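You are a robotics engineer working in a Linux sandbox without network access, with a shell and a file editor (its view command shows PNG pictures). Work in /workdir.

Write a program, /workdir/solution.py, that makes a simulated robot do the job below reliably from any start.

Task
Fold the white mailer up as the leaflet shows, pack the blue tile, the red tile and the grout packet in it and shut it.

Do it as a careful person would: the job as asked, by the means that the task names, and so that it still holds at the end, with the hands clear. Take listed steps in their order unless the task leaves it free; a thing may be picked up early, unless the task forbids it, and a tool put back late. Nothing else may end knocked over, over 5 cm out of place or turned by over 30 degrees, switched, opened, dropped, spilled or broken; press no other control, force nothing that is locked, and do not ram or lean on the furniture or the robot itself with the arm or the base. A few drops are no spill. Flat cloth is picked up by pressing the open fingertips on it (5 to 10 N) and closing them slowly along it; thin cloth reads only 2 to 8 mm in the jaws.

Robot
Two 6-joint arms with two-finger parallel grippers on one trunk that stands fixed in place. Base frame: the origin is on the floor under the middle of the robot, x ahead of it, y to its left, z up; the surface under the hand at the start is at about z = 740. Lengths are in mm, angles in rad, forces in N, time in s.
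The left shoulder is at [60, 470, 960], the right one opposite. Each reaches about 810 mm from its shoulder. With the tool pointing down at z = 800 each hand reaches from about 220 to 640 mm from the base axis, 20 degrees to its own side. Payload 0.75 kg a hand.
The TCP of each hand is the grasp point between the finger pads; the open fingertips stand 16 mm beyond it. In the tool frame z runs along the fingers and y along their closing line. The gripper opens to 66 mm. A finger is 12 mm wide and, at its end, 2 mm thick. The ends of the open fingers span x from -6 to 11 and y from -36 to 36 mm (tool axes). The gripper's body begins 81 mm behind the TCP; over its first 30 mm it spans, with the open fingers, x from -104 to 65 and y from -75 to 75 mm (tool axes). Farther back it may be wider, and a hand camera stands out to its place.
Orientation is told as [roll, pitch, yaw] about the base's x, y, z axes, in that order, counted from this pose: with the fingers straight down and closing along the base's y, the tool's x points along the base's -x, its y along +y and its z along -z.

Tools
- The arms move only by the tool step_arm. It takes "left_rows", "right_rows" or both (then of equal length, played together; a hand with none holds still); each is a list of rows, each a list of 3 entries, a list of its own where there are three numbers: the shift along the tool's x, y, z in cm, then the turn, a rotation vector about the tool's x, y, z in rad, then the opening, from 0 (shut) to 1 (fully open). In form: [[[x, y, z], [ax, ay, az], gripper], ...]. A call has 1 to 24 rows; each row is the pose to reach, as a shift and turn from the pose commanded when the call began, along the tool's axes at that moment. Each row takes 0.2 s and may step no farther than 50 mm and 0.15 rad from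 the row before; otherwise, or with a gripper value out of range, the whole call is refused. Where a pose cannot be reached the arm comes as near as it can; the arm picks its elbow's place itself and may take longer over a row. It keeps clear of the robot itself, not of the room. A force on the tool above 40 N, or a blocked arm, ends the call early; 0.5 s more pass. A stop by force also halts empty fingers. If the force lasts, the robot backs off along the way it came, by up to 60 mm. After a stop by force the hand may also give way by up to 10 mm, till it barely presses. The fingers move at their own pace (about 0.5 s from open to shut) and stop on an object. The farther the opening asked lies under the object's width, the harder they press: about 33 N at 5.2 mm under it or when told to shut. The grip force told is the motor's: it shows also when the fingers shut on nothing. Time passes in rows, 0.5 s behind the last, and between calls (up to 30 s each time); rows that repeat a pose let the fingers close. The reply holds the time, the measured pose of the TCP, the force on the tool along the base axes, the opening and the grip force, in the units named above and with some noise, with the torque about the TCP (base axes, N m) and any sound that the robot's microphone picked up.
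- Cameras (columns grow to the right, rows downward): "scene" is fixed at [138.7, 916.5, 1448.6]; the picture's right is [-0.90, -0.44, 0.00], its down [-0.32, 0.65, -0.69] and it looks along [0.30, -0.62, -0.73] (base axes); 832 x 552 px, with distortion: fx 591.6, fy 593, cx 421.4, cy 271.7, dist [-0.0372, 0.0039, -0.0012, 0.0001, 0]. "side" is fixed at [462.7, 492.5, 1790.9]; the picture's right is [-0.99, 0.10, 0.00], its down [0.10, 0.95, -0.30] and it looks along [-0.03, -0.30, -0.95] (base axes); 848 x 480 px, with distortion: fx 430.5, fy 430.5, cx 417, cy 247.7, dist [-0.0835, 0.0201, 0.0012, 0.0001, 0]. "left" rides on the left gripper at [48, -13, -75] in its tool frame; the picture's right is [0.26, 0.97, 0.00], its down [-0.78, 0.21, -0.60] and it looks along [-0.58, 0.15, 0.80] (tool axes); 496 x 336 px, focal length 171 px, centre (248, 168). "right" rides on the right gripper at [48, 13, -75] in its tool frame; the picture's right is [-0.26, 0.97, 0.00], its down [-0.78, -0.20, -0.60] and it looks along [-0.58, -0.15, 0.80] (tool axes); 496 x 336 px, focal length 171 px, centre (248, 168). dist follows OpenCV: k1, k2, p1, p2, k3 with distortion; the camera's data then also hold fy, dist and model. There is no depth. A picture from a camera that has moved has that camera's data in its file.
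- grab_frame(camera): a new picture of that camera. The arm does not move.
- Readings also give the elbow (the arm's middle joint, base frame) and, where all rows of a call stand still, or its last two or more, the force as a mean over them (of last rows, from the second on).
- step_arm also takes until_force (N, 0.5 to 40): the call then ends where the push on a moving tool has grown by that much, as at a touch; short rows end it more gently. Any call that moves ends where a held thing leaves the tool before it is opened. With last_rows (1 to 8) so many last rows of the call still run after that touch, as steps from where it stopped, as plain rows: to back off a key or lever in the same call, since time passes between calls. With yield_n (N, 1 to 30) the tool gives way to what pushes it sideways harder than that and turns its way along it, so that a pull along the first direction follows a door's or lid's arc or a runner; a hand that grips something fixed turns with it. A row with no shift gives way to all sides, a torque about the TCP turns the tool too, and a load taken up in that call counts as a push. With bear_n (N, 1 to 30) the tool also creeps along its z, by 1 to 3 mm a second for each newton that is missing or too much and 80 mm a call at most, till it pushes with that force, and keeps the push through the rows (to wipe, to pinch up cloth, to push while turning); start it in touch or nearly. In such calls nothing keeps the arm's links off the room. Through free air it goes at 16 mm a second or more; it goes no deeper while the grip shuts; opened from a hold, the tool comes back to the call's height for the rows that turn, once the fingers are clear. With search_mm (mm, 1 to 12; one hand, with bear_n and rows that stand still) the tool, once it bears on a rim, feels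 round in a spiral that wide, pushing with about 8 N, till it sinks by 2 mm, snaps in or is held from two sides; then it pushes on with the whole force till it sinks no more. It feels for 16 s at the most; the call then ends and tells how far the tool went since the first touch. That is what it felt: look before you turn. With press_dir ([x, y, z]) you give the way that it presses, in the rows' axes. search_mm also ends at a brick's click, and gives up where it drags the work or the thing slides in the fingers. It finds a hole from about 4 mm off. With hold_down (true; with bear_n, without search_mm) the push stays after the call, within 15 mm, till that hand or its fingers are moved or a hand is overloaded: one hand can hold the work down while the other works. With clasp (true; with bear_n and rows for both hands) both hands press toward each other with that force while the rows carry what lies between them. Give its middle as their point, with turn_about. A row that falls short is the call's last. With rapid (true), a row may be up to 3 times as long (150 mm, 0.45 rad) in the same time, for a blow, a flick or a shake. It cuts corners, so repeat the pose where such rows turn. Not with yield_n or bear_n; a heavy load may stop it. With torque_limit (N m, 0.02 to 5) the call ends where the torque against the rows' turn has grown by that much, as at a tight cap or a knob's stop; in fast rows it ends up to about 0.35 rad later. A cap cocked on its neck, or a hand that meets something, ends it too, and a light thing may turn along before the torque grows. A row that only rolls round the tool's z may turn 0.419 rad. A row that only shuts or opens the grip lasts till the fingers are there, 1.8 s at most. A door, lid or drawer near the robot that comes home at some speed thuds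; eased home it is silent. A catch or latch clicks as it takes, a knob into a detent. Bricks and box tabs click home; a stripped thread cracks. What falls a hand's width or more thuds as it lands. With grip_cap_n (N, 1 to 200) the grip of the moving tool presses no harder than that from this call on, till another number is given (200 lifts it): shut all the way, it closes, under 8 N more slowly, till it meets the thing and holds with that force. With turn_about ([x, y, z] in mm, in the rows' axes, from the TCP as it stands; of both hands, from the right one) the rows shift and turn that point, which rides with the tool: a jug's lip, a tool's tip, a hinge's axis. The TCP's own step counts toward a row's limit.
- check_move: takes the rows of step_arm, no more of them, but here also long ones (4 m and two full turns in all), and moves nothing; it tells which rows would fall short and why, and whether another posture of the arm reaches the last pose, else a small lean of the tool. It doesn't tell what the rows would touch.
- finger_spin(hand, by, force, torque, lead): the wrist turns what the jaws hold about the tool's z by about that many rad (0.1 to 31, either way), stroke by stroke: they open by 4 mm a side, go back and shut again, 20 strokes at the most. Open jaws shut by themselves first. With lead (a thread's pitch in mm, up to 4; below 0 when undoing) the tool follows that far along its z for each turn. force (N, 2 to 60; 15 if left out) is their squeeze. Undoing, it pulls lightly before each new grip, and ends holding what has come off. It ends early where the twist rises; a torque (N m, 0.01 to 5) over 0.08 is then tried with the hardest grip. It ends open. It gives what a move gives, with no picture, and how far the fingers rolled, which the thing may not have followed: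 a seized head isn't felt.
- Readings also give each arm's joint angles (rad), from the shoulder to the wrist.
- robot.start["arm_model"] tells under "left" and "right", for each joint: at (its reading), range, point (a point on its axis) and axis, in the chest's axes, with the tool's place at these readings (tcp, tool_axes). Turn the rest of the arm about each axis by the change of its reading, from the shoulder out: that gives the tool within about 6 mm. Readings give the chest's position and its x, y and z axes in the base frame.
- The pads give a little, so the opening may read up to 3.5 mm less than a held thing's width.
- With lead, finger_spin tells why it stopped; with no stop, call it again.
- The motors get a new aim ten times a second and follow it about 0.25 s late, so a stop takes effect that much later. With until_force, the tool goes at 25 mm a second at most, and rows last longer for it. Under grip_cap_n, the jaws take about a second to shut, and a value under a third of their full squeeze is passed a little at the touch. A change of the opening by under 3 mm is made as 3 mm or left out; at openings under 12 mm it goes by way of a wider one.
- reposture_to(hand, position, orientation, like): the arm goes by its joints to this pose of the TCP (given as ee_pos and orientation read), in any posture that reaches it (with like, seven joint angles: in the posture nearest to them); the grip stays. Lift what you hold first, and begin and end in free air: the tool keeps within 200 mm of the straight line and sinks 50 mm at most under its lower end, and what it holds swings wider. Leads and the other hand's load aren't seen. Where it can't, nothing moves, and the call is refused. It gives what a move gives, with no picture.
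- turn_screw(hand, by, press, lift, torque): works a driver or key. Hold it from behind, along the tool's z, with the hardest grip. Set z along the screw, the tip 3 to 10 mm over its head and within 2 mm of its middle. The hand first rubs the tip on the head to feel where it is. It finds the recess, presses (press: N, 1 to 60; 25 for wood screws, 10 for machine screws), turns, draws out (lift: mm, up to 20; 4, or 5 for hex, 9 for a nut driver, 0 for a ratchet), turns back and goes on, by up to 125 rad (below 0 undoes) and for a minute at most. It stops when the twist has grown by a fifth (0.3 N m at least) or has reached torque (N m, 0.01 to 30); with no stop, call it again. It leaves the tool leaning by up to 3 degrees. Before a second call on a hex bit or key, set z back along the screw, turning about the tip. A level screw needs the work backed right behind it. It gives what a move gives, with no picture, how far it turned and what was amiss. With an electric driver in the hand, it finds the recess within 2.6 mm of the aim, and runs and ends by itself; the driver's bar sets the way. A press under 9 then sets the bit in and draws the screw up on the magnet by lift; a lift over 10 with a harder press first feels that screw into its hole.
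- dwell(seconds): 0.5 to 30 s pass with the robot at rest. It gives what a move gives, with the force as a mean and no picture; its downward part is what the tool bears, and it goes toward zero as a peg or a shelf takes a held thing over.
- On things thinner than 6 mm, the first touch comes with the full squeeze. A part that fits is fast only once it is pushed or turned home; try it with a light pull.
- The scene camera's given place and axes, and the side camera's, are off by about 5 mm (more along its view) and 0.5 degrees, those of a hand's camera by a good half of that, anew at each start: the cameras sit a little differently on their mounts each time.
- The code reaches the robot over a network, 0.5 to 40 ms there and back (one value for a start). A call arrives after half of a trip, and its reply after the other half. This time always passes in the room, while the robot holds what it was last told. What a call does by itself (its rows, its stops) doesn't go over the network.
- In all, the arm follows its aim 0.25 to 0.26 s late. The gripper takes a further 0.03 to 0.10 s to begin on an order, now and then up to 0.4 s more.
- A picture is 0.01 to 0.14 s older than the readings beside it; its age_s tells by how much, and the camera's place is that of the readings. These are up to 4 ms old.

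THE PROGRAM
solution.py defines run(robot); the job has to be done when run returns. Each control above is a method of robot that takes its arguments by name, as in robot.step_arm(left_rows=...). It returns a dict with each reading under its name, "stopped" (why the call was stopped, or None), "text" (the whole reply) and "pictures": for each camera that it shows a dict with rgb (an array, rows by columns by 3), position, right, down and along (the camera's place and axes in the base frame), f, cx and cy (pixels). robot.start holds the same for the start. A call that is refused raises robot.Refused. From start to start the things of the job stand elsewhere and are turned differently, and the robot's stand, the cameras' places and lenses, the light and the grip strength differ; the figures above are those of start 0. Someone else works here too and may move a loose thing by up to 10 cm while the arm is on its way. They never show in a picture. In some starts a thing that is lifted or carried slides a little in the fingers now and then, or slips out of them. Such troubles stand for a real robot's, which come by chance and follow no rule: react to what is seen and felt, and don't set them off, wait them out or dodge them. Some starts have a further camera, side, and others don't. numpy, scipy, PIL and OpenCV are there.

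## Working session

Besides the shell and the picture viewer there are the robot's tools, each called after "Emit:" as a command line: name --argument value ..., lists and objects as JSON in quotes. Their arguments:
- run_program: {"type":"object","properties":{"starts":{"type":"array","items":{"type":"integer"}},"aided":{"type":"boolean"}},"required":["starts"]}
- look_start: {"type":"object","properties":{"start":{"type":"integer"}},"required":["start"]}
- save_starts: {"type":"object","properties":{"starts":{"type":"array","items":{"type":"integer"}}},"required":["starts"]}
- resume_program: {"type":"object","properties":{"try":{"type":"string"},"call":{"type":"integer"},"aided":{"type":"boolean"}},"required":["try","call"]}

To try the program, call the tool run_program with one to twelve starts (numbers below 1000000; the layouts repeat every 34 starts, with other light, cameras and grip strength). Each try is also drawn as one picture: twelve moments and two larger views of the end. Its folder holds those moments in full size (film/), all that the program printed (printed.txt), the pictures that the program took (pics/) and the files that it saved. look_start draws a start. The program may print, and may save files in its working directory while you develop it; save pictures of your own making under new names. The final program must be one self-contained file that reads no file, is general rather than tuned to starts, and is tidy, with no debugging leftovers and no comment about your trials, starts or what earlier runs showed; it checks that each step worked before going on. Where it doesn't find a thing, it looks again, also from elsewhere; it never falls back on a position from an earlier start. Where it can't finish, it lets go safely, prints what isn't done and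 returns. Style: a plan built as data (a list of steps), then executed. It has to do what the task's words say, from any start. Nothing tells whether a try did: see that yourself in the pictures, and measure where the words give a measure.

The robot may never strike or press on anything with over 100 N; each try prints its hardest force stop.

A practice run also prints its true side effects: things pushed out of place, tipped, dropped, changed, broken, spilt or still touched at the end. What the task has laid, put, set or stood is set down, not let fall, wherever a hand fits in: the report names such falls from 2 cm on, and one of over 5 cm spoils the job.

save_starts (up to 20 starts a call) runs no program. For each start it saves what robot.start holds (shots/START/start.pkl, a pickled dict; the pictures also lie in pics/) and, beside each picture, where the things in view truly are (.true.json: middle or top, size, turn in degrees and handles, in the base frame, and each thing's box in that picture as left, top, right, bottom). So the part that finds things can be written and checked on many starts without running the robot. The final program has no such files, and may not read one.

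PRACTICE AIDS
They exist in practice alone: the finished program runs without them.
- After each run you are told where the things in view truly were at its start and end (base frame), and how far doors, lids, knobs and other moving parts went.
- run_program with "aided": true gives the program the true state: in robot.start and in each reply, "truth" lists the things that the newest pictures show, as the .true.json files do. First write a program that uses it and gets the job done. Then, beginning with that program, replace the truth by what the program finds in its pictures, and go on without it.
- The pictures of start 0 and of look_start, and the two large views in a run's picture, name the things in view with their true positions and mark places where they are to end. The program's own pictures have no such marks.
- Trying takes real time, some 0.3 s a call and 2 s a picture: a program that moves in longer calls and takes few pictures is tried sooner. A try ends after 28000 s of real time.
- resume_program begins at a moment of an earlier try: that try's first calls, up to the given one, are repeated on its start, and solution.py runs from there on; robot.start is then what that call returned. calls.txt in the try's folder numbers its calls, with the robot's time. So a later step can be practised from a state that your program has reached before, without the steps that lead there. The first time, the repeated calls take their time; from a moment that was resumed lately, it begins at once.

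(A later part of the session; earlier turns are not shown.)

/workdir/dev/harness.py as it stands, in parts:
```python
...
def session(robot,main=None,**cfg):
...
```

```bash
cd /workdir/dev; cat parts/g_shut.py; cat harness.py; cat ../last; cat build.py
```

```text
# ---------------------------------------------------------------- shutting

TUCK_HINGE = 248.2
WINGS = ["left wing", "right wing"]
SHUT_FINGERS = np.concatenate([np.linspace(*finger_cuts(0, side)[0:3:2], 20).reshape(-1, 3) for side in (1, -1)])


def against(job, name, angles, spot, pointing, closing, clear=0.0):
    """The pose in which the shut fingers, their tips at a spot of a panel, touch its outer face."""
    frame = job.belief.base() @ job.local(name, angles)
    tool = job.at(place(job.local(name, angles), [*spot, 0]), pointing, closing)
    skin = place(inverse(frame) @ tool, SHUT_FINGERS)
    depth = skin[panel_at(skin[:, :2]) == NAMES.index(name), 2].max()
    return pose(None, -frame[:3, 2] * (depth + CARD / 2 + clear)) @ tool


def on_left_wing(job, way, wing, lid, out=0.0):
    bias, spin = way
    frame = job.local("left wing", {"left wing": wing, "lid": lid})
    return job.at(place(frame, [-130, 210, 0]), frame[:3, :3] @ compass(-np.interp(wing, [5, 80], [20, bias])),
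                  spin * frame[:3, 2], TIP + out * W)


def on_right_wing(job, way, wing, lid, opening=0.0, out=0.0):
    """The pose and opening with a fingertip on the right wing's outer face, turned with it as far as the arm gets."""
    most, bias, spin = way
    spot = place(job.local("right wing", {"right wing": wing, "lid": lid}), [128, 205, -CARD / 2])
    lie = job.local("right wing", {"right wing": min(wing, most), "lid": min(lid, 0)})[:3, :3]
    return job.at(spot, lie @ compass(180 + bias), spin * lie[:, 2], pad(max(opening, CARD), -spin) + out * W), opening


def fold_left_wing(job):
    """Grips the left wing, folds it square and steers the lid upright by it."""
    def keys():
        return [(job.angle("left wing"), job.angle("lid")), (max(job.angle("left wing"), 40), -5), (93, -5)]

    job.ways["left"] = way = job.approach("left", product((68, 62, 74), (1, -1)), lambda way: [
        (on_left_wing(job, way, *keys()[0], 45), {})] + [
        (on_left_wing(job, way, *key), {"left wing": key[0], "lid": key[1]})
        for key in between(keys() + [(93, 35)], 25)], 30, ["left wing"])
    job.rig.move("left", on_left_wing(job, way, *keys()[0]), speed=10)
    job.rig.grip("left", 0, grip_cap_n=8)
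    job.rig.move("left", [on_left_wing(job, way, *key) for key in between(keys(), 5)])
    job.expect({"left wing": 93, "lid": -5})
    job.look("right", *job.rig.fixed, measure=["lid", "left wing"])
    if not bent(job, "left wing", 80):
        raise Failure("the left wing did not fold")


def fold_right_wing(job):
    """Grips the right wing and folds it part way, and pushes it square with one finger."""
    def keys(way):
        first, lid = job.angle("right wing"), job.angle("lid")
        return [(first, lid, 0), (max(first, way[0]), lid, 0), (max(first, way[0]) + 4, lid, 30), (94, lid, 30)]

    job.ways["right"] = way = job.approach("right", product((62, 55, 48), (20, 10, 30), (1, -1)), lambda way: [
        (on_right_wing(job, way, *keys(way)[0], 45)[0], {})] + [
        (on_right_wing(job, way, *key)[0], {"right wing": key[0], "lid": key[1]})
        for key in keys(way) + [(94, 40, 30)]], 30, ["right wing"], enough=10)
    job.rig.move("right", on_right_wing(job, way, *keys(way)[0])[0], speed=10)
    job.rig.grip("right", 0, grip_cap_n=8)
    job.rig.move("right", [on_right_wing(job, way, *key) for key in between(keys(way)[:2], 5)])
    note(job, "part", "right", "right")
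    job.rig.move("right", [on_right_wing(job, way, *key) for key in between(keys(way)[1:], 5)], grip_cap_n=200)
    note(job, "folded", "right", "right")
    job.expect({"right wing": 94})
    job.look("right", *job.rig.fixed, measure=["right wing"])
    if not bent(job, "right wing", 84):
        raise Failure("the right wing did not fold")


def lower_wings(job):
    """Both hands lower the lid until its wings are inside the walls."""
    rig, lids = job.rig, steps(-5, 36, 3)
    rig.play({"left": rig.line("left", [(on_left_wing(job, job.ways["left"], 93, lid), 0) for lid in lids]),
              "right": rig.line("right", [on_right_wing(job, job.ways["right"], 94, lid, 30) for lid in lids])})
    note(job, "lowered", "right", "right")
    job.back_off("right", 55)
    del job.ways["right"]
    job.expect({"lid": lids[-1], "right wing": 88})
    job.look("right", *rig.fixed, measure=["lid", "right wing"])


def wings_inside(job):
    return bent(job, "lid", 28) and all(bent(job, wing, 84) for wing in WINGS)


def fold_tuck(job):
    """The right hand grips the tuck from the side, relieves the left hand and folds the tuck square."""
    rig = job.rig

    def keys():
        return [(job.angle("tuck"), job.angle("lid")), (max(job.angle("tuck"), 20), 42), (90, 42)]

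    def tool(way, tuck, lid, out=0.0):
        bias, spin = way
        frame = job.local("tuck", {"tuck": tuck, "lid": lid})
        return job.at(place(frame, [69, TUCK_HINGE + 35, 0]), frame[:3, :3] @ compass(180 + bias),
                      spin * frame[:3, 2], TIP + out * W)

    way = job.approach("right", product((0, -12), (1, -1)), lambda way: [(tool(way, *keys()[0], 40), {})] + [
        (tool(way, *key), {"tuck": key[0], "lid": key[1]}) for key in between(keys(), 25)],
        28, ["tuck", "right wing"], 2)
    rig.move("right", tool(way, *keys()[0]), speed=10)
    rig.grip("right", 0, grip_cap_n=15)
    if job.ways.pop("left", None):
        rig.grip("left", 24, grip_cap_n=200)
        job.back_off("left", 85)
    rig.move("right", [tool(way, *key) for key in between(keys(), 6)])
    job.expect({"tuck": 90, "lid": 42, "left wing": 88})
    job.look(measure=["lid", "tuck", *WINGS])
    if not (wings_inside(job) and bent(job, "tuck", 70)):
        raise Failure("the tuck did not fold")


def tuck_in(job):
    """The left hand pinches the lid and the tuck towards each other, and lowers the tuck behind the front wall."""
    rig = job.rig

    def tool(way, tuck, lid, spare=0.0):
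        spin, lean = way
        back, front = (place(job.local(name, {"tuck": tuck, "lid": lid}), [0, TUCK_HINGE + v, -CARD / 2])
                       for name, v in (("lid", -37), ("tuck", 40)))
        span = back - front
        return (job.at(front + span / 2, turn(lean * DEG * unit(span)) @ np.cross(span, U), spin * span),
                min(np.linalg.norm(span) + spare, OPEN))

    keys = [(job.angle("tuck"), job.angle("lid")), (118, 45), (118, 60), (108, 68)]
    way = job.approach("left", product((1, -1), (0, -15)), lambda way: [(raised(tool(way, *keys[0])[0], 50), {})] + [
        (tool(way, *key)[0], {"tuck": key[0], "lid": key[1]}) for key in keys[:-1]], OPEN, ["tuck", "lid"], 2)
    keys[0] = job.angle("tuck") + 3, job.angle("lid")
    rig.move("left", [tool(way, *keys[0], 12)], speed=10, rest=1)
    rig.grip("left", tool(way, *keys[0])[1])
    rig.grip("right", 8, grip_cap_n=200)
    job.back_off("right", 70)
    note(job, "taken", cam="right")
    for pair in zip(keys, keys[1:]):
        rig.move("left", [tool(way, *key) for key in between(pair, 4)])
        note(job, f"tuck {pair[1]}")
    rig.grip("left", tool(way, *keys[-1], 6)[1])
    job.back_off("left", 60)
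    job.expect({"tuck": 104, "lid": 68})
    job.look(measure=["lid", "tuck", *WINGS])


def tuck_inside(job):
    edge = place(job.local("tuck"), [0, 312, 0])
    return wings_inside(job) and edge[1] > -HALF_WIDTH - 2 and edge[2] < HEIGHT - 3


def press_lid(job):
    rig = job.rig

    def tool(closing, lid, clear=0.0):
        return against(job, "lid", {"lid": lid}, [0, TUCK_HINGE - 19], -W, compass(closing), clear)

    way = job.approach("left", (90, 270, 180, 0), lambda way: [
        (tool(way, job.angle("lid"), 35), {}), (tool(way, 90), {"lid": 90})], 0, ["lid", "tuck", "front"])
    rig.move("left", [tool(way, lid) for lid in steps(job.angle("lid"), 90, 2)], speed=8)
    note(job, "down")
    rig.move("left", tool(way, 90), push=-14 * W, rest=2)
    note(job, "pressed", "left", "right")
    rig.move("left", tool(way, 90, 50), speed=10, rest=5)
    job.expect({"lid": 90, "tuck": 90}, 2)
    job.look(measure=["lid", "tuck", *WINGS])


def shut(job):
    return tuck_inside(job) and slope_of(job, "lid") > 176
"""practice wrapper: logging, marks for resuming; the program itself (full.py) never sees the truth"""
import os; os.environ.setdefault('OMP_NUM_THREADS','1')
import pickle,glob,copy,traceback,time,sys,json
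import full
from full import *
np.set_printoptions(precision=1,suppress=True,linewidth=200,legacy='1.25')
LONG={'front wall':'front','back wall':'back','lid':'lid','tuck flap':'tuck'}
for s in SIDES: LONG.update({f'{s} outer wall':f'{s} outer',f'{s} wall top':f'{s} rim',f'{s} inner wall':f'{s} inner',f'{s} lid wing':f'{s} wing',f'{s} front ear':f'{s} front ear',f'{s} back ear':f'{s} back ear'})
def short(n): return ''.join(w[0] for w in n.split()) if ' ' in n else n[:1].upper()
def fmt(a,lo=1.5): return ' '.join(f'{short(k)}={a[k]:.0f}' for k in CREASES if k in a and abs(a[k])>lo)
class Proxy:
    def __init__(s,robot):
        s.rb=robot; s.start=robot.start; s.Refused=robot.Refused; s.n=0; s.th={}; s.when={}; s.told={}; s.f=open('log.txt','w'); s.log=[]; s.marks={}; s.r=robot.start; s.moved=0; s.take(s.r); s.t0=time.time()
    def take(s,r):
        for t in r.get('truth') or []: s.th[t['name']]=t; s.when[t['name']]=s.n
    def p(s,*a): print(*a,file=s.f,flush=True)
    def __getattr__(s,name):
        if name.startswith('_'): raise AttributeError(name)
        def call(**k):
            r=getattr(s.rb,name)(**k); s.n+=1; s.take(r)
            if name!='grab_frame': s.r=r; s.moved=s.n
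            for l in r['text'].split('\n'):
                if l and not l.startswith(('left_','right_','chest','time_s','taken','left joints','right joints','stops so')): s.p('  >',s.n,l[:150])
            return r
        return call
    def angles(s): return {LONG[n[13:]]:t['now'] for n,t in s.th.items() if n[13:] in LONG and s.when.get(n,-1)>=s.moved}
H=None
def say(*a): H.p(H.n,*a)
def truth():
    """what has truly changed since it was last told"""
    m=H.th.get('white mailer')
    if m is None: return ''
    now={**{short(k):v for k,v in H.angles().items()},'x':m['centre'][0],'y':m['centre'][1],'yaw':m['yaw'],'tilt':m['tilt']}
    new={k:v for k,v in now.items() if abs(v-H.told.get(k,0))>1.6}; H.told.update(new)
    return '| '+' '.join(f'{k}={v:.0f}' for k,v in new.items())
def wrong(job):
    A=H.angles(); a=job.belief.angles(); m=H.th.get('white mailer'); out=[]
    for k,v in A.items():
        if 'rim' in k: continue
        e=a[k]
        if 'inner' in k: r=k.replace('inner','rim'); e+=a[r]; v+=A.get(r,v)
        if abs(e-v)>4: out.append(f'{short(k)}~{e:.0f}/{v:.0f}')
    if m and np.linalg.norm(d:=job.belief.mean[:2]-m['centre'][:2]-H.__dict__.get('off',0))>4: out.append('d~%.0f,%.0f'%tuple(d)); H.off=H.__dict__.get('off',0)+d
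    return ' '.join(out)
def note(job,tag,hand='left',cam=None,point=TIP,thing=None):
    rig=job.rig
    if thing:
        name,f=thing; t=H.th.get(name); yaw=np.arctan2(f[1,0],f[0,0])/DEG
        return say(tag,name[:4],'%.0f %.0f %.0f %.0f'%(*f[:3,3],yaw),'| err %.0f %.0f %.0f yaw %.0f tilt %.0f'%(*(f[:3,3]-[*t['centre'][:2],t['foot_top_z'][0]]),(yaw-t['yaw']+90)%180-90,t['tilt']) if t else '')
    if tag.startswith(('blank','calib','route','!')): return say(tag,truth())
    if cam and CFG.get('pics',1): rig.view(cam); H.log[-1]['tag']=tag[:12]
    B=rig.belief.base()
    say(tag,hand[0].upper(),place(inverse(B),place(rig.tool(hand),point)).round().astype(int),'miss',rig.miss(hand,point)@B[:3,:3],'g',rig.arms[hand].width,'F',(np.array(H.r[hand+'_wrist_force'])@B[:3,:3]).round().astype(int),truth())
def chosen(best):
    if best[0]<3 or CFG.get('choices'): say('chose %.0f'%best[0],best[1])
def weighed(job,hand,option,ease,rows,opening,poses,clouds):
    rig=job.rig
    if not os.environ.get('W'): return
    if rows is None:
        q=np.array([0,0,1.5,0,1.5,0]); Q=np.array([q:=rig.arms[hand].joints_for(t,job.belief.errors(hand),q) for t in poses]); return print(option,'no posture',Q[:,2].min().round(2),Q[:,3],Q[:,4],Q[:,5])
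    g=np.array([rig.gap(hand,q,opening,c) for q,c in zip(rows,clouds)]); k=g.argmin(); P=clouds[k]
    if g.min()>float(os.environ['W']):
        p=P[np.argmin([rig.gap(hand,rows[k],opening,p[None]) for p in P])]; T=rig.arms[hand].true_pose(rows[k],job.belief.errors(hand))
        print(option,round(ease),g.round().astype(int),'free' if rig.gap(hand,rows[k],opening,P[:0])<=g.min() else (*place(inverse(job.belief.base()),p).astype(int).tolist(),place(inverse(T),p).astype(int).tolist()),'q5',rows[:,4])
full.note,full.chosen,full.weighed=note,chosen,weighed
CFG={}
_view,_observe,_call=Rig.view,Belief.observe,full.call
def view(rig,name,**k):
    v=_view(rig,name,**k)
    H.log.append(dict(n=H.n,tag=sys._getframe(1).f_code.co_name,cam=name,pic={a:b for a,b in v.picture.items() if a!='rgb'},q=v.q,hidden=np.packbits(v.hidden),C=v.camera,mean=rig.belief.mean.copy(),cov=np.diag(rig.belief.cov).copy(),angles=H.angles(),th={k:t for k,t in H.th.items() if k[13:] not in LONG})); return v
def observe(b,views,creases):
    ok=_observe(b,views,creases); a=b.angles()
    for e in H.log[-len(views):]: e['after']=b.mean.copy()
    say('look' if ok else 'LOST',''.join(v.name[:1+(v.name=='side')][-1] for v in views),'%d/%d'%(b.matched.sum(),b.seen.sum()),' '.join(f'{short(k)}:{a[k]:.0f}' for k in dict.fromkeys(creases)),wrong(H.job),truth()); return ok
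class Stop(Exception): pass
def call(job,f,*a):
    r=_call(job,f,*a); fr=sys._getframe(1).f_locals
    if 'step' in fr and f is not fr['step'].test[0]:
        i=[s.purpose for s in FULL_PLAN].index(fr['step'].purpose); j=FULL_PLAN[i].moves.index((f,*a)); name=' '.join([f.__name__,*map(str,a)])
        rb=job.rig.robot; job.rig.robot=None; H.marks[H.n]=(name,(i,j),H.r['time_s'],pickle.dumps(job),dict(H.th)); job.rig.robot=rb
        say('MARK',name,'t=%.0f real %.0f'%(H.r['time_s'],time.time()-H.t0))
        if name.startswith(CFG.get('stop','?')): raise Stop()
    return r
def printed(*a):
    print(*a); e=sys.exc_info()[1]
    say('PRINT',*a,'@'+' < '.join(f'{f.name}:{f.lineno}' for f in traceback.extract_tb(e.__traceback__)[:2:-1]) if e else '',truth())
    H.fails=H.__dict__.get('fails',0)+1
    if H.fails>CFG.get('fails',99): raise Stop()
Rig.view,Belief.observe,full.call,full.print=view,observe,call,printed
FULL_PLAN=list(PLAN)
def resumed(robot):
    best=None
    for f in sorted(glob.glob('/workdir/runs/*_'+os.getcwd().rsplit('_',1)[1]+'/marks2.pkl')):
        for n,(name,ij,t,blob,th) in pickle.load(open(f,'rb')).items():
            if abs(t-robot.start['time_s'])<12:
                job=pickle.loads(blob)
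                d=sum(np.linalg.norm(a.forward(a.q)[:3,3]-robot.start[h+'_ee_pos']) for h,a in job.rig.arms.items())+abs(t-robot.start['time_s'])*.3
                if best is None or d<=best[0]: best=(d,name,ij,n,job,th,f)
    d,name,ij,H.n,job,th,f=best; H.th={**th,**H.th}; job.rig.robot=H; say('resumed',f[14:-11],name,round(d,1))
    for a in job.rig.arms.values(): a.read(robot.start)
    return job,ij
def session(robot,main=None,**cfg):
    global H
    H=Proxy(robot); CFG.update(cfg)
    try:
        if robot.start['time_s']>.5:
            job,(i,j)=resumed(robot); rest=FULL_PLAN[i].moves[j+1:]; asked=[]
            def test(job): asked.append(1); return len(asked)>1 and _call(job,*FULL_PLAN[i].test)
            first=[Step(FULL_PLAN[i].purpose,(test,),rest)]+FULL_PLAN[i+1:]; through=full.work_through
            def once(job):
                full.PLAN=first; full.work_through=through
                try: s=through(job); return FULL_PLAN[i] if s is first[0] else s
                finally: full.PLAN=FULL_PLAN
            full.work_through=once
        else: job=Job(H)
        H.job=job
        if main: main(job)
        else:
            def made(robot): full.Job=Job; return job
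            full.Job=made; full.run(H)
        say('END',fmt(job.belief.angles()),truth())
    except Stop: say('STOP')
    except Exception as e: H.p('  File "',' < '.join(f'{f.name}:{f.lineno}' for f in traceback.extract_tb(e.__traceback__)[:0:-1]),repr(e))
    finally: pickle.dump(H.log,open('log.pkl','wb')); pickle.dump(H.marks,open('marks2.pkl','wb'))
# ---- offline helpers
def rundir(run):
    r,_,s=str(run).partition(':'); return sorted(glob.glob(f'/workdir/runs/{"*" if r in "-" else "%03d"%int(r)}_start{s or "*"}'))[-1]
def load(run):
    d=rundir(run); L=pickle.load(open(d+'/log.pkl','rb')); F=sorted(glob.glob(d+'/pics/*.png'),key=lambda f:int(os.path.basename(f).split('_')[0]))[-len(L):]
    for e,f in zip(L,F): assert e['cam'] in f; e['file']=f
    return L
def marks(run): return pickle.load(open(rundir(run)+'/marks2.pkl','rb'))
def job_at(run,n): M=marks(run); return pickle.loads(M[max([k for k in M if k<=n] or [min(M)])][3])
def viewof(e):
    p=dict(e['pic'],rgb=cv2.imread(e['file'])[:,:,::-1].copy()); s=p['rgb'].shape[:2]; v=View(e['cam'],p,e['q']); v.hidden=np.unpackbits(e['hidden'])[:s[0]*s[1]].reshape(s)>0; v.camera=e['C']; return v
def overlay(e,mean=None,sc=1.):
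    v=viewof(e); im=cv2.resize(v.picture['rgb'][:,:,::-1],None,fx=sc,fy=sc,interpolation=cv2.INTER_CUBIC)
    i,X,px,n,kind,w=visible_marks(v,e['C'],Belief(None).panels(e.get('after',e['mean']) if mean is None else mean))
    for q,k in zip(px,kind): cv2.circle(im,tuple(int(a) for a in ((q+.5)*sc-.5)*16),16,[(0,0,255),(0,200,0),(0,255,255)][k],-1,cv2.LINE_AA,4)
    return im
def tile(ims,cols,name='sheet'):
    ims=ims+[ims[0]*0]*(-len(ims)%cols); cv2.imwrite(f'/workdir/view/{name}.png',np.vstack([np.hstack(ims[i:i+cols]) for i in range(0,len(ims),cols)]))
def start(n):
    s=pickle.load(open(f'/workdir/shots/{n}/start.pkl','rb')); th={}
    for f in glob.glob(f'/workdir/shots/{n}/pics/*.true.json'):
        for t in json.load(open(f))['things']: th[t['name']]=t
    return s,th
#!/bin/bash
# last [RUN] : tails of the logs;  N lines, G grep pattern, S start
r=${1:-$(ls /workdir/runs | tail -1 | cut -c1-3)}; date +%H:%M
for d in /workdir/runs/$(printf %03d $((10#$r)))_start${S:-*}; do echo "== ${d##*/}"; grep -E "${G:-.}" $d/log.txt | grep -vE "${X:-^$}" | tail -${N:-12} | sed -E 's/  +/ /g; s/\[ /[/g; s/ \| *$//' | cut -c1-${C:-170}; done
"""joins the parts into dev/full.py (with practice hooks); with 'final', also writes the stripped file"""
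import glob,re,sys
text='\n\n'.join(open(f).read() for f in sorted(glob.glob('/workdir/dev/parts/*.py')))
open('/workdir/dev/full.py','w').write(text+'\n\ndef note(*a, **k): pass\nweighed = chosen = note\n')
if len(sys.argv)>1:
    open(sys.argv[1],'w').write(re.sub(r'^ *(note|weighed|chosen)\(.*\n','',text,flags=re.M))
```

```bash
cd /workdir; cat > dev/exp.py <<'E'
from harness import *
def run(robot): session(robot,fails=1)
E
cd dev; python3 build.py; cat ed.py
```

```text
import glob,os
def sub(old,new,count=1):
    hits=[f for f in glob.glob('/workdir/dev/parts/*.py') if old in open(f).read()]
    n=sum(open(f).read().count(old) for f in hits); assert n==count or (count==0 and n),(n,old[:80])
    for f in hits: s=open(f).read(); open(f,'w').write(s.replace(old,new))
def redef(name,new):
    """replaces a function or method"""
    import re
    for f in glob.glob('/workdir/dev/parts/*.py'):
        s=open(f).read(); ind=re.match(r' *',new.lstrip('\n'))[0]; m=re.search(rf'^{ind}def {name}\(.*\n(?:(?:{ind} +.*)?\n)*',s,re.M)
        if m: tail=m[0][len(m[0].rstrip('\n')):]; open(f,'w').write(s[:m.start()]+(new.strip('\n')+tail if new.strip() else '')+s[m.end():]); return
    assert 0,name
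import atexit; atexit.register(lambda:os.system('python3 /workdir/dev/build.py'))
```

Emit:
run_program --starts '[3,5,18,20,21,32]' --aided true

```text
start 3: the program ran to its end; ended at 867 s after 551 calls; force stops 1, the hardest at 45 N; side effects: none; picture: runs/068_start3/film.png
truly, at the start (base frame, mm): white mailer middle [294.0, 215.0, 741.0], turned -119.0 degrees; blue tile middle [532.0, -102.0, 757.0], turned 156.0 degrees; white mailer inside top [297.0, 213.0, 742.0], turned -119.0 degrees; red tile middle [494.0, -178.0, 757.0], turned 156.0 degrees; grout packet middle [456.0, -255.0, 758.0], turned 151.0 degrees; sample board middle [494.0, -178.0, 744.0], turned 154.0 degrees; white mailer back wall middle [377.0, 169.0, 741.0], turned to -0.0 degrees (shut 90.0, open 0.0); white mailer right back ear middle [318.0, 64.0, 741.0], turned to 0.0 degrees (shut 90.0, open 0.0); white mailer right outer wall middle [231.0, 101.0, 741.0], turned to 0.0 degrees (shut 90.0, open 0.0); white mailer right lid wing middle [406.0, 24.0, 741.0], turned to 0.0 degrees (shut 90.0, open 0.0); white mailer lid middle [459.0, 124.0, 741.0], turned to 0.0 degrees (shut 90.0, open 0.0); white mailer right wall top middle [214.0, 69.0, 741.0], turned to 0.0 degrees (shut 90.0, open 0.0); white mailer right inner wall middle [197.0, 37.0, 741.0], turned to 0.0 degrees (shut 90.0, open 0.0); white mailer left back ear middle [433.0, 276.0, 741.0], turned to 0.0 degrees (shut 90.0, open 0.0); white mailer front wall middle [210.0, 260.0, 741.0], turned to 0.0 degrees (shut 90.0, open 0.0); white mailer left outer wall middle [356.0, 329.0, 741.0], turned to -0.0 degrees (shut 90.0, open 0.0)
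truly, at the end (base frame, mm): white mailer left wall top middle [346.0, 357.0, 809.0], turned to 88.0 degrees (shut 90.0, open 0.0); white mailer left outer wall middle [346.0, 359.0, 775.0], turned to 89.6 degrees (shut 90.0, open 0.0); white mailer left inner wall middle [346.0, 354.0, 776.0], turned to 91.6 degrees (shut 90.0, open 0.0); white mailer lid middle [349.0, 263.0, 815.0], turned to 83.2 degrees (shut 90.0, open 0.0); sample board middle [494.0, -178.0, 744.0], turned 154.0 degrees; white mailer tuck flap middle [290.0, 261.0, 790.0], turned to 95.8 degrees (shut 90.0, open 0.0); white mailer front wall middle [288.0, 261.0, 775.0], turned to 89.4 degrees (shut 90.0, open 0.0); white mailer right wall top middle [352.0, 169.0, 809.0], turned to 87.1 degrees (shut 90.0, open 0.0); white mailer right lid wing middle [348.0, 175.0, 789.0], turned to 89.0 degrees (shut 90.0, open 0.0); white mailer right outer wall middle [352.0, 167.0, 775.0], turned to 89.6 degrees (shut 90.0, open 0.0)
truly, parts that move: white mailer back wall turns from 90 (shut) to 0 (open) degrees: -0 at the start, -0.1 to 91.1 on the way, 91.1 at the end; white mailer right back ear turns from 90 (shut) to 0 (open) degrees: 0 at the start, 0 to 144 on the way, 89.5 at the end; white mailer right outer wall turns from 90 (shut) to 0 (open) degrees: 0 at the start, -1.3 to 90.3 on the way, 89.6 at the end; white mailer right lid wing turns from 90 (shut) to 0 (open) degrees: 0 at the start, 0 to 93 on the way, 89 at the end; white mailer lid turns from 90 (shut) to 0 (open) degrees: 0 at the start, -78 to 89.2 on the way, 83.2 at the end; white mailer right wall top turns from 90 (shut) to 0 (open) degrees: 0 at the start, -0.3 to 101 on the way, 87.1 at the end; white mailer right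 inner wall turns from 90 (shut) to 0 (open) degrees: 0 at the start, 0 to 107 on the way, 92.3 at the end; white mailer left back ear turns from 90 (shut) to 0 (open) degrees: 0 at the start, 0 to 145.1 on the way, 89.6 at the end
Could not press the lid shut: stopped in row 3 (left hand): the force on the tool passed its limit at 45 N (the readings are from after the stop); the commanded pose is now the measured one

start 5: the program ran to its end; ended at 492 s after 319 calls; force stops 0; side effects: none; picture: runs/068_start5/film.png
truly, at the start (base frame, mm): white mailer middle [388.0, 224.0, 741.0], turned -92.0 degrees; blue tile middle [483.0, -228.0, 757.0], turned -29.0 degrees; white mailer inside top [392.0, 223.0, 742.0], turned -92.0 degrees; red tile middle [528.0, -156.0, 757.0], turned -29.0 degrees; grout packet middle [572.0, -84.0, 758.0], turned -34.0 degrees; sample board middle [528.0, -156.0, 744.0], turned -31.0 degrees; white mailer right inner wall middle [380.0, 22.0, 741.0], turned to 0.0 degrees (shut 90.0, open 0.0); white mailer right front ear middle [290.0, 106.0, 741.0], turned to -0.0 degrees (shut 90.0, open 0.0); white mailer front wall middle [293.0, 227.0, 741.0], turned to 0.0 degrees (shut 90.0, open 0.0); white mailer right outer wall middle [383.0, 94.0, 741.0], turned to 0.0 degrees (shut 90.0, open 0.0); white mailer right wall top middle [381.0, 57.0, 741.0], turned to 0.0 degrees (shut 90.0, open 0.0); white mailer right back ear middle [477.0, 99.0, 741.0], turned to 0.0 degrees (shut 90.0, open 0.0); white mailer back wall middle [483.0, 220.0, 741.0], turned to -0.0 degrees (shut 90.0, open 0.0); white mailer left front ear middle [299.0, 348.0, 741.0], turned to -0.0 degrees (shut 90.0, open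 0.0); white mailer left outer wall middle [392.0, 353.0, 741.0], turned to -0.0 degrees (shut 90.0, open 0.0); white mailer left wall top middle [394.0, 390.0, 741.0], turned to 0.0 degrees (shut 90.0, open 0.0)
truly, at the end (base frame, mm): white mailer middle [365.0, 261.0, 741.0], turned -95.0 degrees; blue tile middle [483.0, -228.0, 757.0], turned -29.0 degrees; white mailer inside top [369.0, 261.0, 742.0], turned -95.0 degrees; red tile middle [528.0, -156.0, 757.0], turned -29.0 degrees; grout packet middle [572.0, -84.0, 758.0], turned -34.0 degrees; white mailer right inner wall middle [346.0, 60.0, 741.0], turned to 0.2 degrees (shut 90.0, open 0.0); white mailer front wall middle [280.0, 269.0, 764.0], turned to 43.2 degrees (shut 90.0, open 0.0); white mailer right wall top middle [349.0, 95.0, 741.0], turned to -0.1 degrees (shut 90.0, open 0.0); white mailer left front ear middle [308.0, 367.0, 783.0], turned to 74.5 degrees (shut 90.0, open 0.0); white mailer right outer wall middle [353.0, 131.0, 741.0], turned to 0.0 degrees (shut 90.0, open 0.0); white mailer left inner wall middle [376.0, 377.0, 812.0], turned to 65.6 degrees (shut 90.0, open 0.0); white mailer left outer wall middle [376.0, 380.0, 765.0], turned to 45.2 degrees (shut 90.0, open 0.0); white mailer left wall top middle [379.0, 404.0, 792.0], turned to 36.5 degrees (shut 90.0, open 0.0); white mailer right front ear middle [288.0, 164.0, 782.0], turned to 67.6 degrees (shut 90.0, open 0.0); white mailer right back ear middle [425.0, 154.0, 782.0], turned to 74.5 degrees (shut 90.0, open 0.0); white mailer left back ear middle [444.0, 355.0, 782.0], turned to 73.5 degrees (shut 90.0, open 0.0)
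truly, parts that move: white mailer right inner wall turns from 90 (shut) to 0 (open) degrees: 0 at the start, 0 to 1.9 on the way, 0.2 at the end; white mailer right front ear turns from 90 (shut) to 0 (open) degrees: -0 at the start, -0 to 145.8 on the way, 67.6 at the end; white mailer front wall turns from 90 (shut) to 0 (open) degrees: 0 at the start, -0.2 to 91.7 on the way, 43.2 at the end; white mailer right outer wall turns from 90 (shut) to 0 (open) degrees: 0 at the start, -3.5 to 3.9 on the way, 0 at the end; white mailer right wall top turns from 90 (shut) to 0 (open) degrees: 0 at the start, -0.3 to 1.2 on the way, -0.1 at the end; white mailer right back ear turns from 90 (shut) to 0 (open) degrees: 0 at the start, 0 to 146.2 on the way, 74.5 at the end; white mailer back wall turns from 90 (shut) to 0 (open) degrees: -0 at the start, -0.1 to 91.7 on the way, 38.6 at the end; white mailer left front ear turns from 90 (shut) to 0 (open) degrees: -0 at the start, -0 to 146.2 on the way, 74.5 at the end
Could not stand the walls up and roll in the left side: the left side does not stay rolled in
Could not stand the walls up and roll in the left side: the front wall did not come up

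start 18: the program ran to its end; ended at 744 s after 491 calls; force stops 0; side effects: sample board was pushed out of place; sample box left dust is still touched; picture: runs/068_start18/film.png
truly, at the start (base frame, mm): white mailer middle [367.0, 382.0, 741.0], turned -113.0 degrees; blue tile middle [343.0, 82.0, 757.0], turned -162.0 degrees; white mailer inside top [371.0, 381.0, 742.0], turned -113.0 degrees; red tile middle [366.0, 1.0, 757.0], turned -162.0 degrees; grout packet middle [390.0, -81.0, 758.0], turned -167.0 degrees; sample board middle [366.0, 1.0, 744.0], turned -164.0 degrees; white mailer right inner wall middle [287.0, 197.0, 741.0], turned to 0.0 degrees (shut 90.0, open 0.0); white mailer front wall middle [280.0, 420.0, 741.0], turned to 0.0 degrees (shut 90.0, open 0.0); white mailer right wall top middle [301.0, 230.0, 741.0], turned to 0.0 degrees (shut 90.0, open 0.0); white mailer right front ear middle [233.0, 309.0, 741.0], turned to -0.0 degrees (shut 90.0, open 0.0); white mailer right outer wall middle [315.0, 263.0, 741.0], turned to 0.0 degrees (shut 90.0, open 0.0); white mailer back wall middle [454.0, 345.0, 741.0], turned to -0.0 degrees (shut 90.0, open 0.0); white mailer left front ear middle [329.0, 530.0, 741.0], turned to -0.0 degrees (shut 90.0, open 0.0); white mailer left outer wall middle [418.0, 502.0, 741.0], turned to -0.0 degrees (shut 90.0, open 0.0); white mailer right back ear middle [405.0, 235.0, 741.0], turned to 0.0 degrees (shut 90.0, open 0.0); white mailer left wall top middle [433.0, 535.0, 741.0], turned to 0.0 degrees (shut 90.0, open 0.0)
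truly, at the end (base frame, mm): white mailer middle [347.0, 295.0, 741.0], turned -94.0 degrees; blue tile middle [350.0, 325.0, 750.0], turned -4.0 degrees; white mailer inside top [351.0, 295.0, 742.0], turned -94.0 degrees; red tile middle [348.0, 264.0, 750.0], turned 176.0 degrees; grout packet middle [350.0, 293.0, 767.0], turned -5.0 degrees; white mailer left lid wing middle [402.0, 378.0, 874.0], turned to 92.0 degrees (shut 90.0, open 0.0); white mailer lid middle [420.0, 290.0, 867.0], turned to -14.0 degrees (shut 90.0, open 0.0); white mailer left wall top middle [354.0, 389.0, 809.0], turned to 88.1 degrees (shut 90.0, open 0.0); white mailer tuck flap middle [440.0, 288.0, 956.0], turned to -0.0 degrees (shut 90.0, open 0.0); white mailer left back ear middle [387.0, 386.0, 773.0], turned to 89.6 degrees (shut 90.0, open 0.0); white mailer left inner wall middle [354.0, 386.0, 776.0], turned to 92.0 degrees (shut 90.0, open 0.0); white mailer left outer wall middle [355.0, 391.0, 775.0], turned to 89.6 degrees (shut 90.0, open 0.0); white mailer back wall middle [407.0, 291.0, 775.0], turned to 91.1 degrees (shut 90.0, open 0.0); white mailer front wall middle [286.0, 300.0, 775.0], turned to 89.7 degrees (shut 90.0, open 0.0); white mailer right lid wing middle [411.0, 177.0, 869.0], turned to 0.5 degrees (shut 90.0, open 0.0); white mailer right wall top middle [340.0, 202.0, 809.0], turned to 87.6 degrees (shut 90.0, open 0.0)
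truly, parts that move: white mailer right inner wall turns from 90 (shut) to 0 (open) degrees: 0 at the start, 0 to 102.6 on the way, 92.7 at the end; white mailer front wall turns from 90 (shut) to 0 (open) degrees: 0 at the start, -0.1 to 91.7 on the way, 89.7 at the end; white mailer right wall top turns from 90 (shut) to 0 (open) degrees: 0 at the start, -0.2 to 100.7 on the way, 87.6 at the end; white mailer right front ear turns from 90 (shut) to 0 (open) degrees: -0 at the start, -0 to 144.1 on the way, 89.6 at the end; white mailer right outer wall turns from 90 (shut) to 0 (open) degrees: 0 at the start, -1.6 to 90.3 on the way, 89.6 at the end; white mailer back wall turns from 90 (shut) to 0 (open) degrees: -0 at the start, -0.1 to 91.7 on the way, 91.1 at the end; white mailer left front ear turns from 90 (shut) to 0 (open) degrees: -0 at the start, -0 to 144 on the way, 89.6 at the end; white mailer left outer wall turns from 90 (shut) to 0 (open) degrees: -0 at the start, -0 to 91.1 on the way, 89.6 at the end
Could not stand the walls up and roll in the left side: out of reach
Could not fold the wings in: the right hand has no room to work

start 20: the program ran to its end; ended at 523 s after 317 calls; force stops 1, the hardest at 52 N; side effects: none; picture: runs/068_start20/film.png
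truly, at the start (base frame, mm): white mailer middle [400.0, 218.0, 741.0], turned -62.0 degrees; blue tile middle [470.0, -253.0, 757.0], turned -61.0 degrees; white mailer inside top [403.0, 219.0, 742.0], turned -62.0 degrees; red tile middle [545.0, -214.0, 757.0], turned -61.0 degrees; grout packet middle [621.0, -175.0, 758.0], turned -66.0 degrees; white mailer right front ear middle [373.0, 67.0, 741.0], turned to -0.0 degrees (shut 90.0, open 0.0); white mailer front wall middle [316.0, 173.0, 741.0], turned to 0.0 degrees (shut 90.0, open 0.0); sample board middle [545.0, -214.0, 744.0], turned -63.0 degrees; white mailer right outer wall middle [460.0, 103.0, 741.0], turned to 0.0 degrees (shut 90.0, open 0.0); white mailer right wall top middle [477.0, 70.0, 741.0], turned to 0.0 degrees (shut 90.0, open 0.0); white mailer right inner wall middle [494.0, 39.0, 741.0], turned to 0.0 degrees (shut 90.0, open 0.0); white mailer left front ear middle [261.0, 281.0, 741.0], turned to -0.0 degrees (shut 90.0, open 0.0); white mailer right back ear middle [539.0, 154.0, 741.0], turned to 0.0 degrees (shut 90.0, open 0.0); white mailer back wall middle [484.0, 262.0, 741.0], turned to -0.0 degrees (shut 90.0, open 0.0); white mailer left outer wall middle [339.0, 332.0, 741.0], turned to -0.0 degrees (shut 90.0, open 0.0); white mailer left wall top middle [322.0, 365.0, 741.0], turned to 0.0 degrees (shut 90.0, open 0.0)
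truly, at the end (base frame, mm): white mailer middle [344.0, 268.0, 751.0], turned -101.0 degrees; blue tile middle [470.0, -253.0, 757.0], turned -61.0 degrees; white mailer inside top [348.0, 267.0, 752.0], turned -101.0 degrees; red tile middle [545.0, -214.0, 757.0], turned -61.0 degrees; grout packet middle [621.0, -175.0, 758.0], turned -66.0 degrees; white mailer left wall top middle [379.0, 429.0, 768.0], turned to -0.8 degrees (shut 90.0, open 0.0); white mailer left inner wall middle [387.0, 461.0, 780.0], turned to 7.9 degrees (shut 90.0, open 0.0); white mailer left outer wall middle [370.0, 395.0, 759.0], turned to 13.8 degrees (shut 90.0, open 0.0); white mailer left back ear middle [441.0, 360.0, 777.0], turned to 56.2 degrees (shut 90.0, open 0.0); white mailer left front ear middle [313.0, 378.0, 802.0], turned to 73.6 degrees (shut 90.0, open 0.0); white mailer left lid wing middle [542.0, 344.0, 763.0], turned to 0.4 degrees (shut 90.0, open 0.0); white mailer back wall middle [432.0, 251.0, 758.0], turned to 39.1 degrees (shut 90.0, open 0.0); white mailer front wall middle [270.0, 283.0, 791.0], turned to 52.7 degrees (shut 90.0, open 0.0); white mailer lid middle [519.0, 233.0, 763.0], turned to -40.1 degrees (shut 90.0, open 0.0); white mailer right back ear middle [398.0, 154.0, 780.0], turned to 72.0 degrees (shut 90.0, open 0.0); white mailer right front ear middle [273.0, 179.0, 802.0], turned to 73.0 degrees (shut 90.0, open 0.0)
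truly, parts that move: white mailer right front ear turns from 90 (shut) to 0 (open) degrees: -0 at the start, -0 to 145.2 on the way, 73 at the end; white mailer front wall turns from 90 (shut) to 0 (open) degrees: 0 at the start, 0 to 91.4 on the way, 52.7 at the end; white mailer right outer wall turns from 90 (shut) to 0 (open) degrees: 0 at the start, -3.2 to 3.9 on the way, 0.3 at the end; white mailer right wall top turns from 90 (shut) to 0 (open) degrees: 0 at the start, -0.3 to 1.1 on the way, 0.6 at the end; white mailer right inner wall turns from 90 (shut) to 0 (open) degrees: 0 at the start, 0 to 1.7 on the way, 0.6 at the end; white mailer left front ear turns from 90 (shut) to 0 (open) degrees: -0 at the start, -0 to 144.6 on the way, 73.6 at the end; white mailer right back ear turns from 90 (shut) to 0 (open) degrees: 0 at the start, 0 to 142.1 on the way, 72 at the end; white mailer back wall turns from 90 (shut) to 0 (open) degrees: -0 at the start, -0.1 to 91.6 on the way, 39.1 at the end
Could not stand the walls up and roll in the left side: stopped in row 21 (left hand): the force on the tool passed its limit at 52 N (the readings are from after the stop); the commanded pose is now the measured one
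Could not slide the mailer between the hands: it did not come out as it should

start 21: the program ran to its end; ended at 481 s after 304 calls; force stops 0; side effects: none; picture: runs/068_start21/film.png
truly, at the start (base frame, mm): white mailer middle [341.0, 223.0, 741.0], turned -127.0 degrees; blue tile middle [502.0, -246.0, 757.0], turned -14.0 degrees; white mailer inside top [344.0, 220.0, 742.0], turned -127.0 degrees; red tile middle [525.0, -164.0, 757.0], turned -14.0 degrees; grout packet middle [548.0, -83.0, 758.0], turned -19.0 degrees; white mailer back wall middle [416.0, 165.0, 741.0], turned to -0.0 degrees (shut 90.0, open 0.0); white mailer right lid wing middle [423.0, 17.0, 741.0], turned to 0.0 degrees (shut 90.0, open 0.0); white mailer front wall middle [266.0, 280.0, 741.0], turned to 0.0 degrees (shut 90.0, open 0.0); white mailer right back ear middle [342.0, 70.0, 741.0], turned to 0.0 degrees (shut 90.0, open 0.0); white mailer right outer wall middle [262.0, 119.0, 741.0], turned to 0.0 degrees (shut 90.0, open 0.0); white mailer left back ear middle [488.0, 262.0, 741.0], turned to 0.0 degrees (shut 90.0, open 0.0); white mailer left outer wall middle [420.0, 326.0, 741.0], turned to -0.0 degrees (shut 90.0, open 0.0); white mailer lid middle [491.0, 108.0, 741.0], turned to 0.0 degrees (shut 90.0, open 0.0); white mailer right wall top middle [240.0, 91.0, 741.0], turned to 0.0 degrees (shut 90.0, open 0.0); white mailer right front ear middle [193.0, 183.0, 741.0], turned to -0.0 degrees (shut 90.0, open 0.0); white mailer left wall top middle [442.0, 355.0, 741.0], turned to 0.0 degrees (shut 90.0, open 0.0)
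truly, at the end (base frame, mm): white mailer middle [353.0, 265.0, 752.0], turned -98.0 degrees; blue tile middle [502.0, -246.0, 757.0], turned -14.0 degrees; white mailer inside top [357.0, 265.0, 752.0], turned -98.0 degrees; red tile middle [525.0, -164.0, 757.0], turned -14.0 degrees; grout packet middle [548.0, -83.0, 758.0], turned -19.0 degrees; white mailer left front ear middle [316.0, 372.0, 804.0], turned to 74.2 degrees (shut 90.0, open 0.0); white mailer left inner wall middle [381.0, 378.0, 822.0], turned to 65.0 degrees (shut 90.0, open 0.0); white mailer front wall middle [278.0, 276.0, 793.0], turned to 53.0 degrees (shut 90.0, open 0.0); white mailer right front ear middle [288.0, 172.0, 804.0], turned to 73.5 degrees (shut 90.0, open 0.0); white mailer left outer wall middle [373.0, 383.0, 776.0], turned to 45.6 degrees (shut 90.0, open 0.0); white mailer left back ear middle [440.0, 356.0, 780.0], turned to 73.1 degrees (shut 90.0, open 0.0); white mailer back wall middle [441.0, 253.0, 758.0], turned to 41.0 degrees (shut 90.0, open 0.0); white mailer right back ear middle [413.0, 155.0, 780.0], turned to 74.2 degrees (shut 90.0, open 0.0); sample board middle [525.0, -164.0, 744.0], turned -16.0 degrees; white mailer right outer wall middle [335.0, 137.0, 752.0], turned to 0.4 degrees (shut 90.0, open 0.0); white mailer right wall top middle [330.0, 101.0, 752.0], turned to 0.8 degrees (shut 90.0, open 0.0)
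truly, parts that move: white mailer back wall turns from 90 (shut) to 0 (open) degrees: -0 at the start, -0 to 91.7 on the way, 41 at the end; white mailer right lid wing turns from 90 (shut) to 0 (open) degrees: 0 at the start, 0 to 0.6 on the way, 0.6 at the end; white mailer front wall turns from 90 (shut) to 0 (open) degrees: 0 at the start, -0.8 to 91.8 on the way, 53 at the end; white mailer right back ear turns from 90 (shut) to 0 (open) degrees: 0 at the start, 0 to 145.1 on the way, 74.2 at the end; white mailer right outer wall turns from 90 (shut) to 0 (open) degrees: 0 at the start, -3 to 4.1 on the way, 0.4 at the end; white mailer left back ear turns from 90 (shut) to 0 (open) degrees: 0 at the start, 0 to 143.6 on the way, 73.1 at the end; white mailer left outer wall turns from 90 (shut) to 0 (open) degrees: -0 at the start, -0 to 95.5 on the way, 45.6 at the end; white mailer lid turns from 90 (shut) to 0 (open) degrees: 0 at the start, -77.5 to 0.1 on the way, -43.2 at the end
Could not stand the walls up and roll in the left side: the mailer does not look as it should
Could not slide the mailer between the hands: the left hand has no room to work

start 32: the program ran to its end; ended at 473 s after 321 calls; force stops 0; side effects: none; picture: runs/068_start32/film.png
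truly, at the start (base frame, mm): white mailer middle [385.0, 296.0, 741.0], turned -96.0 degrees; blue tile middle [348.0, -29.0, 757.0], turned -162.0 degrees; white mailer inside top [389.0, 295.0, 742.0], turned -96.0 degrees; red tile middle [372.0, -111.0, 757.0], turned -162.0 degrees; grout packet middle [395.0, -192.0, 758.0], turned -167.0 degrees; white mailer back wall middle [480.0, 286.0, 741.0], turned to -0.0 degrees (shut 90.0, open 0.0); sample board middle [372.0, -111.0, 744.0], turned -164.0 degrees; white mailer right outer wall middle [372.0, 166.0, 741.0], turned to 0.0 degrees (shut 90.0, open 0.0); white mailer front wall middle [291.0, 305.0, 741.0], turned to 0.0 degrees (shut 90.0, open 0.0); white mailer right back ear middle [466.0, 166.0, 741.0], turned to 0.0 degrees (shut 90.0, open 0.0); white mailer right wall top middle [369.0, 130.0, 741.0], turned to 0.0 degrees (shut 90.0, open 0.0); white mailer right front ear middle [280.0, 185.0, 741.0], turned to -0.0 degrees (shut 90.0, open 0.0); white mailer left outer wall middle [398.0, 425.0, 741.0], turned to -0.0 degrees (shut 90.0, open 0.0); white mailer left back ear middle [490.0, 407.0, 741.0], turned to 0.0 degrees (shut 90.0, open 0.0); white mailer right inner wall middle [365.0, 95.0, 741.0], turned to 0.0 degrees (shut 90.0, open 0.0); white mailer lid middle [573.0, 277.0, 741.0], turned to 0.0 degrees (shut 90.0, open 0.0)
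truly, at the end (base frame, mm): white mailer middle [362.0, 274.0, 741.0], turned -95.0 degrees; blue tile middle [348.0, -29.0, 757.0], turned -162.0 degrees; white mailer inside top [366.0, 273.0, 742.0], turned -95.0 degrees; red tile middle [372.0, -111.0, 757.0], turned -162.0 degrees; grout packet middle [395.0, -192.0, 758.0], turned -167.0 degrees; white mailer right inner wall middle [345.0, 72.0, 741.0], turned to -0.0 degrees (shut 90.0, open 0.0); white mailer left front ear middle [310.0, 379.0, 783.0], turned to 73.9 degrees (shut 90.0, open 0.0); white mailer front wall middle [281.0, 280.0, 768.0], turned to 52.7 degrees (shut 90.0, open 0.0); white mailer right wall top middle [348.0, 108.0, 741.0], turned to 0.0 degrees (shut 90.0, open 0.0); white mailer left inner wall middle [371.0, 389.0, 812.0], turned to 66.8 degrees (shut 90.0, open 0.0); white mailer left outer wall middle [371.0, 393.0, 766.0], turned to 45.5 degrees (shut 90.0, open 0.0); white mailer right outer wall middle [351.0, 144.0, 741.0], turned to 0.0 degrees (shut 90.0, open 0.0); white mailer left wall top middle [373.0, 417.0, 792.0], turned to 35.8 degrees (shut 90.0, open 0.0); white mailer right front ear middle [293.0, 175.0, 783.0], turned to 67.6 degrees (shut 90.0, open 0.0); white mailer left back ear middle [440.0, 369.0, 782.0], turned to 73.0 degrees (shut 90.0, open 0.0); white mailer right back ear middle [424.0, 167.0, 782.0], turned to 73.1 degrees (shut 90.0, open 0.0)
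truly, parts that move: white mailer back wall turns from 90 (shut) to 0 (open) degrees: -0 at the start, -0 to 91.3 on the way, 38.3 at the end; white mailer right outer wall turns from 90 (shut) to 0 (open) degrees: 0 at the start, -1.4 to 3.8 on the way, 0 at the end; white mailer front wall turns from 90 (shut) to 0 (open) degrees: 0 at the start, -0.6 to 91.8 on the way, 52.7 at the end; white mailer right back ear turns from 90 (shut) to 0 (open) degrees: 0 at the start, 0 to 143.9 on the way, 73.1 at the end; white mailer right wall top turns from 90 (shut) to 0 (open) degrees: 0 at the start, -0.2 to 0.6 on the way, 0 at the end; white mailer right front ear turns from 90 (shut) to 0 (open) degrees: -0 at the start, -0 to 144.3 on the way, 67.6 at the end; white mailer left outer wall turns from 90 (shut) to 0 (open) degrees: -0 at the start, -0 to 90.4 on the way, 45.5 at the end; white mailer left back ear turns from 90 (shut) to 0 (open) degrees: 0 at the start, 0 to 143.4 on the way, 73 at the end
Could not stand the walls up and roll in the left side: the left side does not stay rolled in
Could not stand the walls up and roll in the left side: the front wall did not come up
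```

```bash
cd /workdir; for s in 5 32 21 20; do echo "== $s"; awk '/MARK stand_back_wall/{f=1} f{print} /PRINT/{if(f)exit}' runs/068_start$s/log.txt | sed -E 's/  +/ /g; s/\[ /[/g; s/ \| *$//' | cut -c1-170 | head -20; done
```

```text
== 5
243 MARK stand_back_wall t=382 real 591
246 look l 105/109 | rbe=104
252 look lsi 721/766 L:-44 | L=-44
252 MARK lay_lid_back t=402 real 625
255 look l 184/204 | rfe=97
259 rolled L [-88 2 29] miss [0.3 -1.9 -0.7] g 20.3 F [-4 -6 3] | lo=90 lr=75 li=89
261 squeezed L [-92 2 28] miss [-1.1 -2.3 -4.2] g 5.9 F [1 5 4] | rbe=106 lr=68 li=112
264 seated 0 L [-93 0 19] miss [0.7 2. 2.6] g 6.2 F [1 7 11] | lr=70 li=110
269 squeezed L [-90 1 25] miss [-3. -0.6 -1.1] g 5.9 F [4 10 1] | rbe=110 lr=56 li=124
272 seated 0 L [-91 0 16] miss [0.8 1. 2. ] g 5.9 F [1 6 11] | lr=61 li=119
277 squeezed L [-91 0 25] miss [-2.7 0.2 -0.3] g 5.9 F [3 7 0] | rfe=95 lr=54 li=125
280 seated 0 L [-91 -2 15] miss [0.7 1.5 3. ] g 5.9 F [1 5 10] | lr=60 li=120
287 look lrsi 658/831 li:63 rbe~103/109 | lo=85 lr=46 li=79
287 PRINT Could not stand the walls up and roll in the left side: the left side does not stay rolled in @lock_side:1672 < roll_left_side:1683
== 32
247 MARK stand_back_wall t=368 real 556
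250 look l 94/107 rfe~94/100
256 look lsi 684/754 L:-44 rfe~94/101 | rfe=101 L=-44
256 MARK lay_lid_back t=388 real 591
259 look l 143/185 rfe~94/101 | rbe=104
263 rolled L [-90 0 28] miss [2.8 -0.7 0.1] g 19.7 F [-3 -5 2] | lo=89 lbe=90 lr=72 li=97
265 squeezed L [-89 1 29] miss [-4.2 -0.6 -4.4] g 6.1 F [3 2 9] | rbe=110 lr=61 li=119 x=363 y=274
268 seated 0 L [-90 -1 20] miss [0.5 1.7 2. ] g 6.1 F [2 6 13] | lr=66 li=114
273 squeezed L [-90 0 26] miss [-3.7 -0.1 -1.3] g 5.8 F [3 3 2] | rfe=99 lr=55 li=125
276 seated 0 L [-90 -1 17] miss [0.4 1.2 1.8] g 6.1 F [2 5 12] | lr=62 li=118
281 squeezed L [-90 0 25] miss [-3.1 -0.2 -1. ] g 5.8 F [4 5 0] | rbe=107 rfe=97 lr=54 li=126
284 seated 0 L [-90 -2 16] miss [0.2 1.9 2. ] g 6.1 F [3 4 10] | lr=64 li=116
291 look lrsi 587/740 li:30 lo~90/49 li~60/112 | lo=49 lr=39 li=73
291 PRINT Could not stand the walls up and roll in the left side: the left side does not stay rolled in @lock_side:1672 < roll_left_side:1683
== 21
240 MARK stand_back_wall t=375 real 584
243 look l 82/92
249 look lsi 654/674 L:-43 | rbe=104 L=-43
249 MARK lay_lid_back t=394 real 620
252 look l 182/200
256 rolled L [-87 1 29] miss [-0.4 -1.4 -0.9] g 20.5 F [-3 -5 3] | lbe=90 lo=89 rfe=95 lr=76 li=87
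258 squeezed L [-92 2 29] miss [-1.4 -1.7 -4.7] g 6.0 F [1 1 9] | rbe=106 lr=70 li=110
261 seated 0 L [-93 -2 18] miss [0.7 3.6 4. ] g 6.5 F [3 6 10]
266 squeezed L [-90 0 27] miss [-3.1 -0.3 -2.5] g 5.8 F [2 6 0] | rbe=109 lr=59 lfe=90 li=121
269 seated 0 L [-91 -3 15] miss [0.9 3.5 4.5] g 6.5 F [2 5 9] | lr=62 li=118
274 squeezed L [-90 1 27] miss [-3.4 -0.5 -2.6] g 5.8 F [2 3 0] | lr=56 li=124
277 seated 0 L [-91 -2 15] miss [1.2 2.9 4.6] g 6.0 F [2 4 7] | lr=60 li=120
284 look lrsi 780/953 li:92 rbe~104/109 lo~92/50 li~184/112 | lo=50 lr=40 li=72
284 MARK roll_left_side t=438 real 713
294 LOST lrsi 429/1210 rfe:75 rbe:84 B~88/41 F~88/53 rbe~84/74 lbe~90/73 lo~93/46 lfe~90/74 li~184/103 | B=41 F=53 rbe=74 lbe=73 lo=46 rfe=74 lr=38 lfe=74 li=65 x=353 y=2
294 LOST lrsi 340/1076 rfe:85 rbe:72 B~91/41 F~89/53 lbe~90/73 lo~92/46 rfe~85/74 lfe~90/74 li~184/103 d~-18,6
294 LOST lrsi 340/1076 rfe:85 rbe:72 B~91/41 F~89/53 lbe~90/73 lo~92/46 rfe~85/74 lfe~90/74 li~184/103
294 PRINT Could not stand the walls up and roll in the left side: the mailer does not look as it should @look:1096 < leave_ears:1696
== 20
267 MARK stand_back_wall t=425 real 640
270 look l 55/88 | rbe=105
276 look lsi 431/545 L:-44 | L=-44
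276 MARK lay_lid_back t=444 real 675
279 look l 149/164 lo~40/13 | rfe=96 lo=13
 > 281 stopped in row 21 (left hand): the force on the tool passed its limit at 52 N (the readings are from after the stop); the commanded pose is now the me
283 PRINT Could not stand the walls up and roll in the left side: stopped in row 21 (left hand): the force on the tool passed its limit at 52 N (the readings are from aft
```

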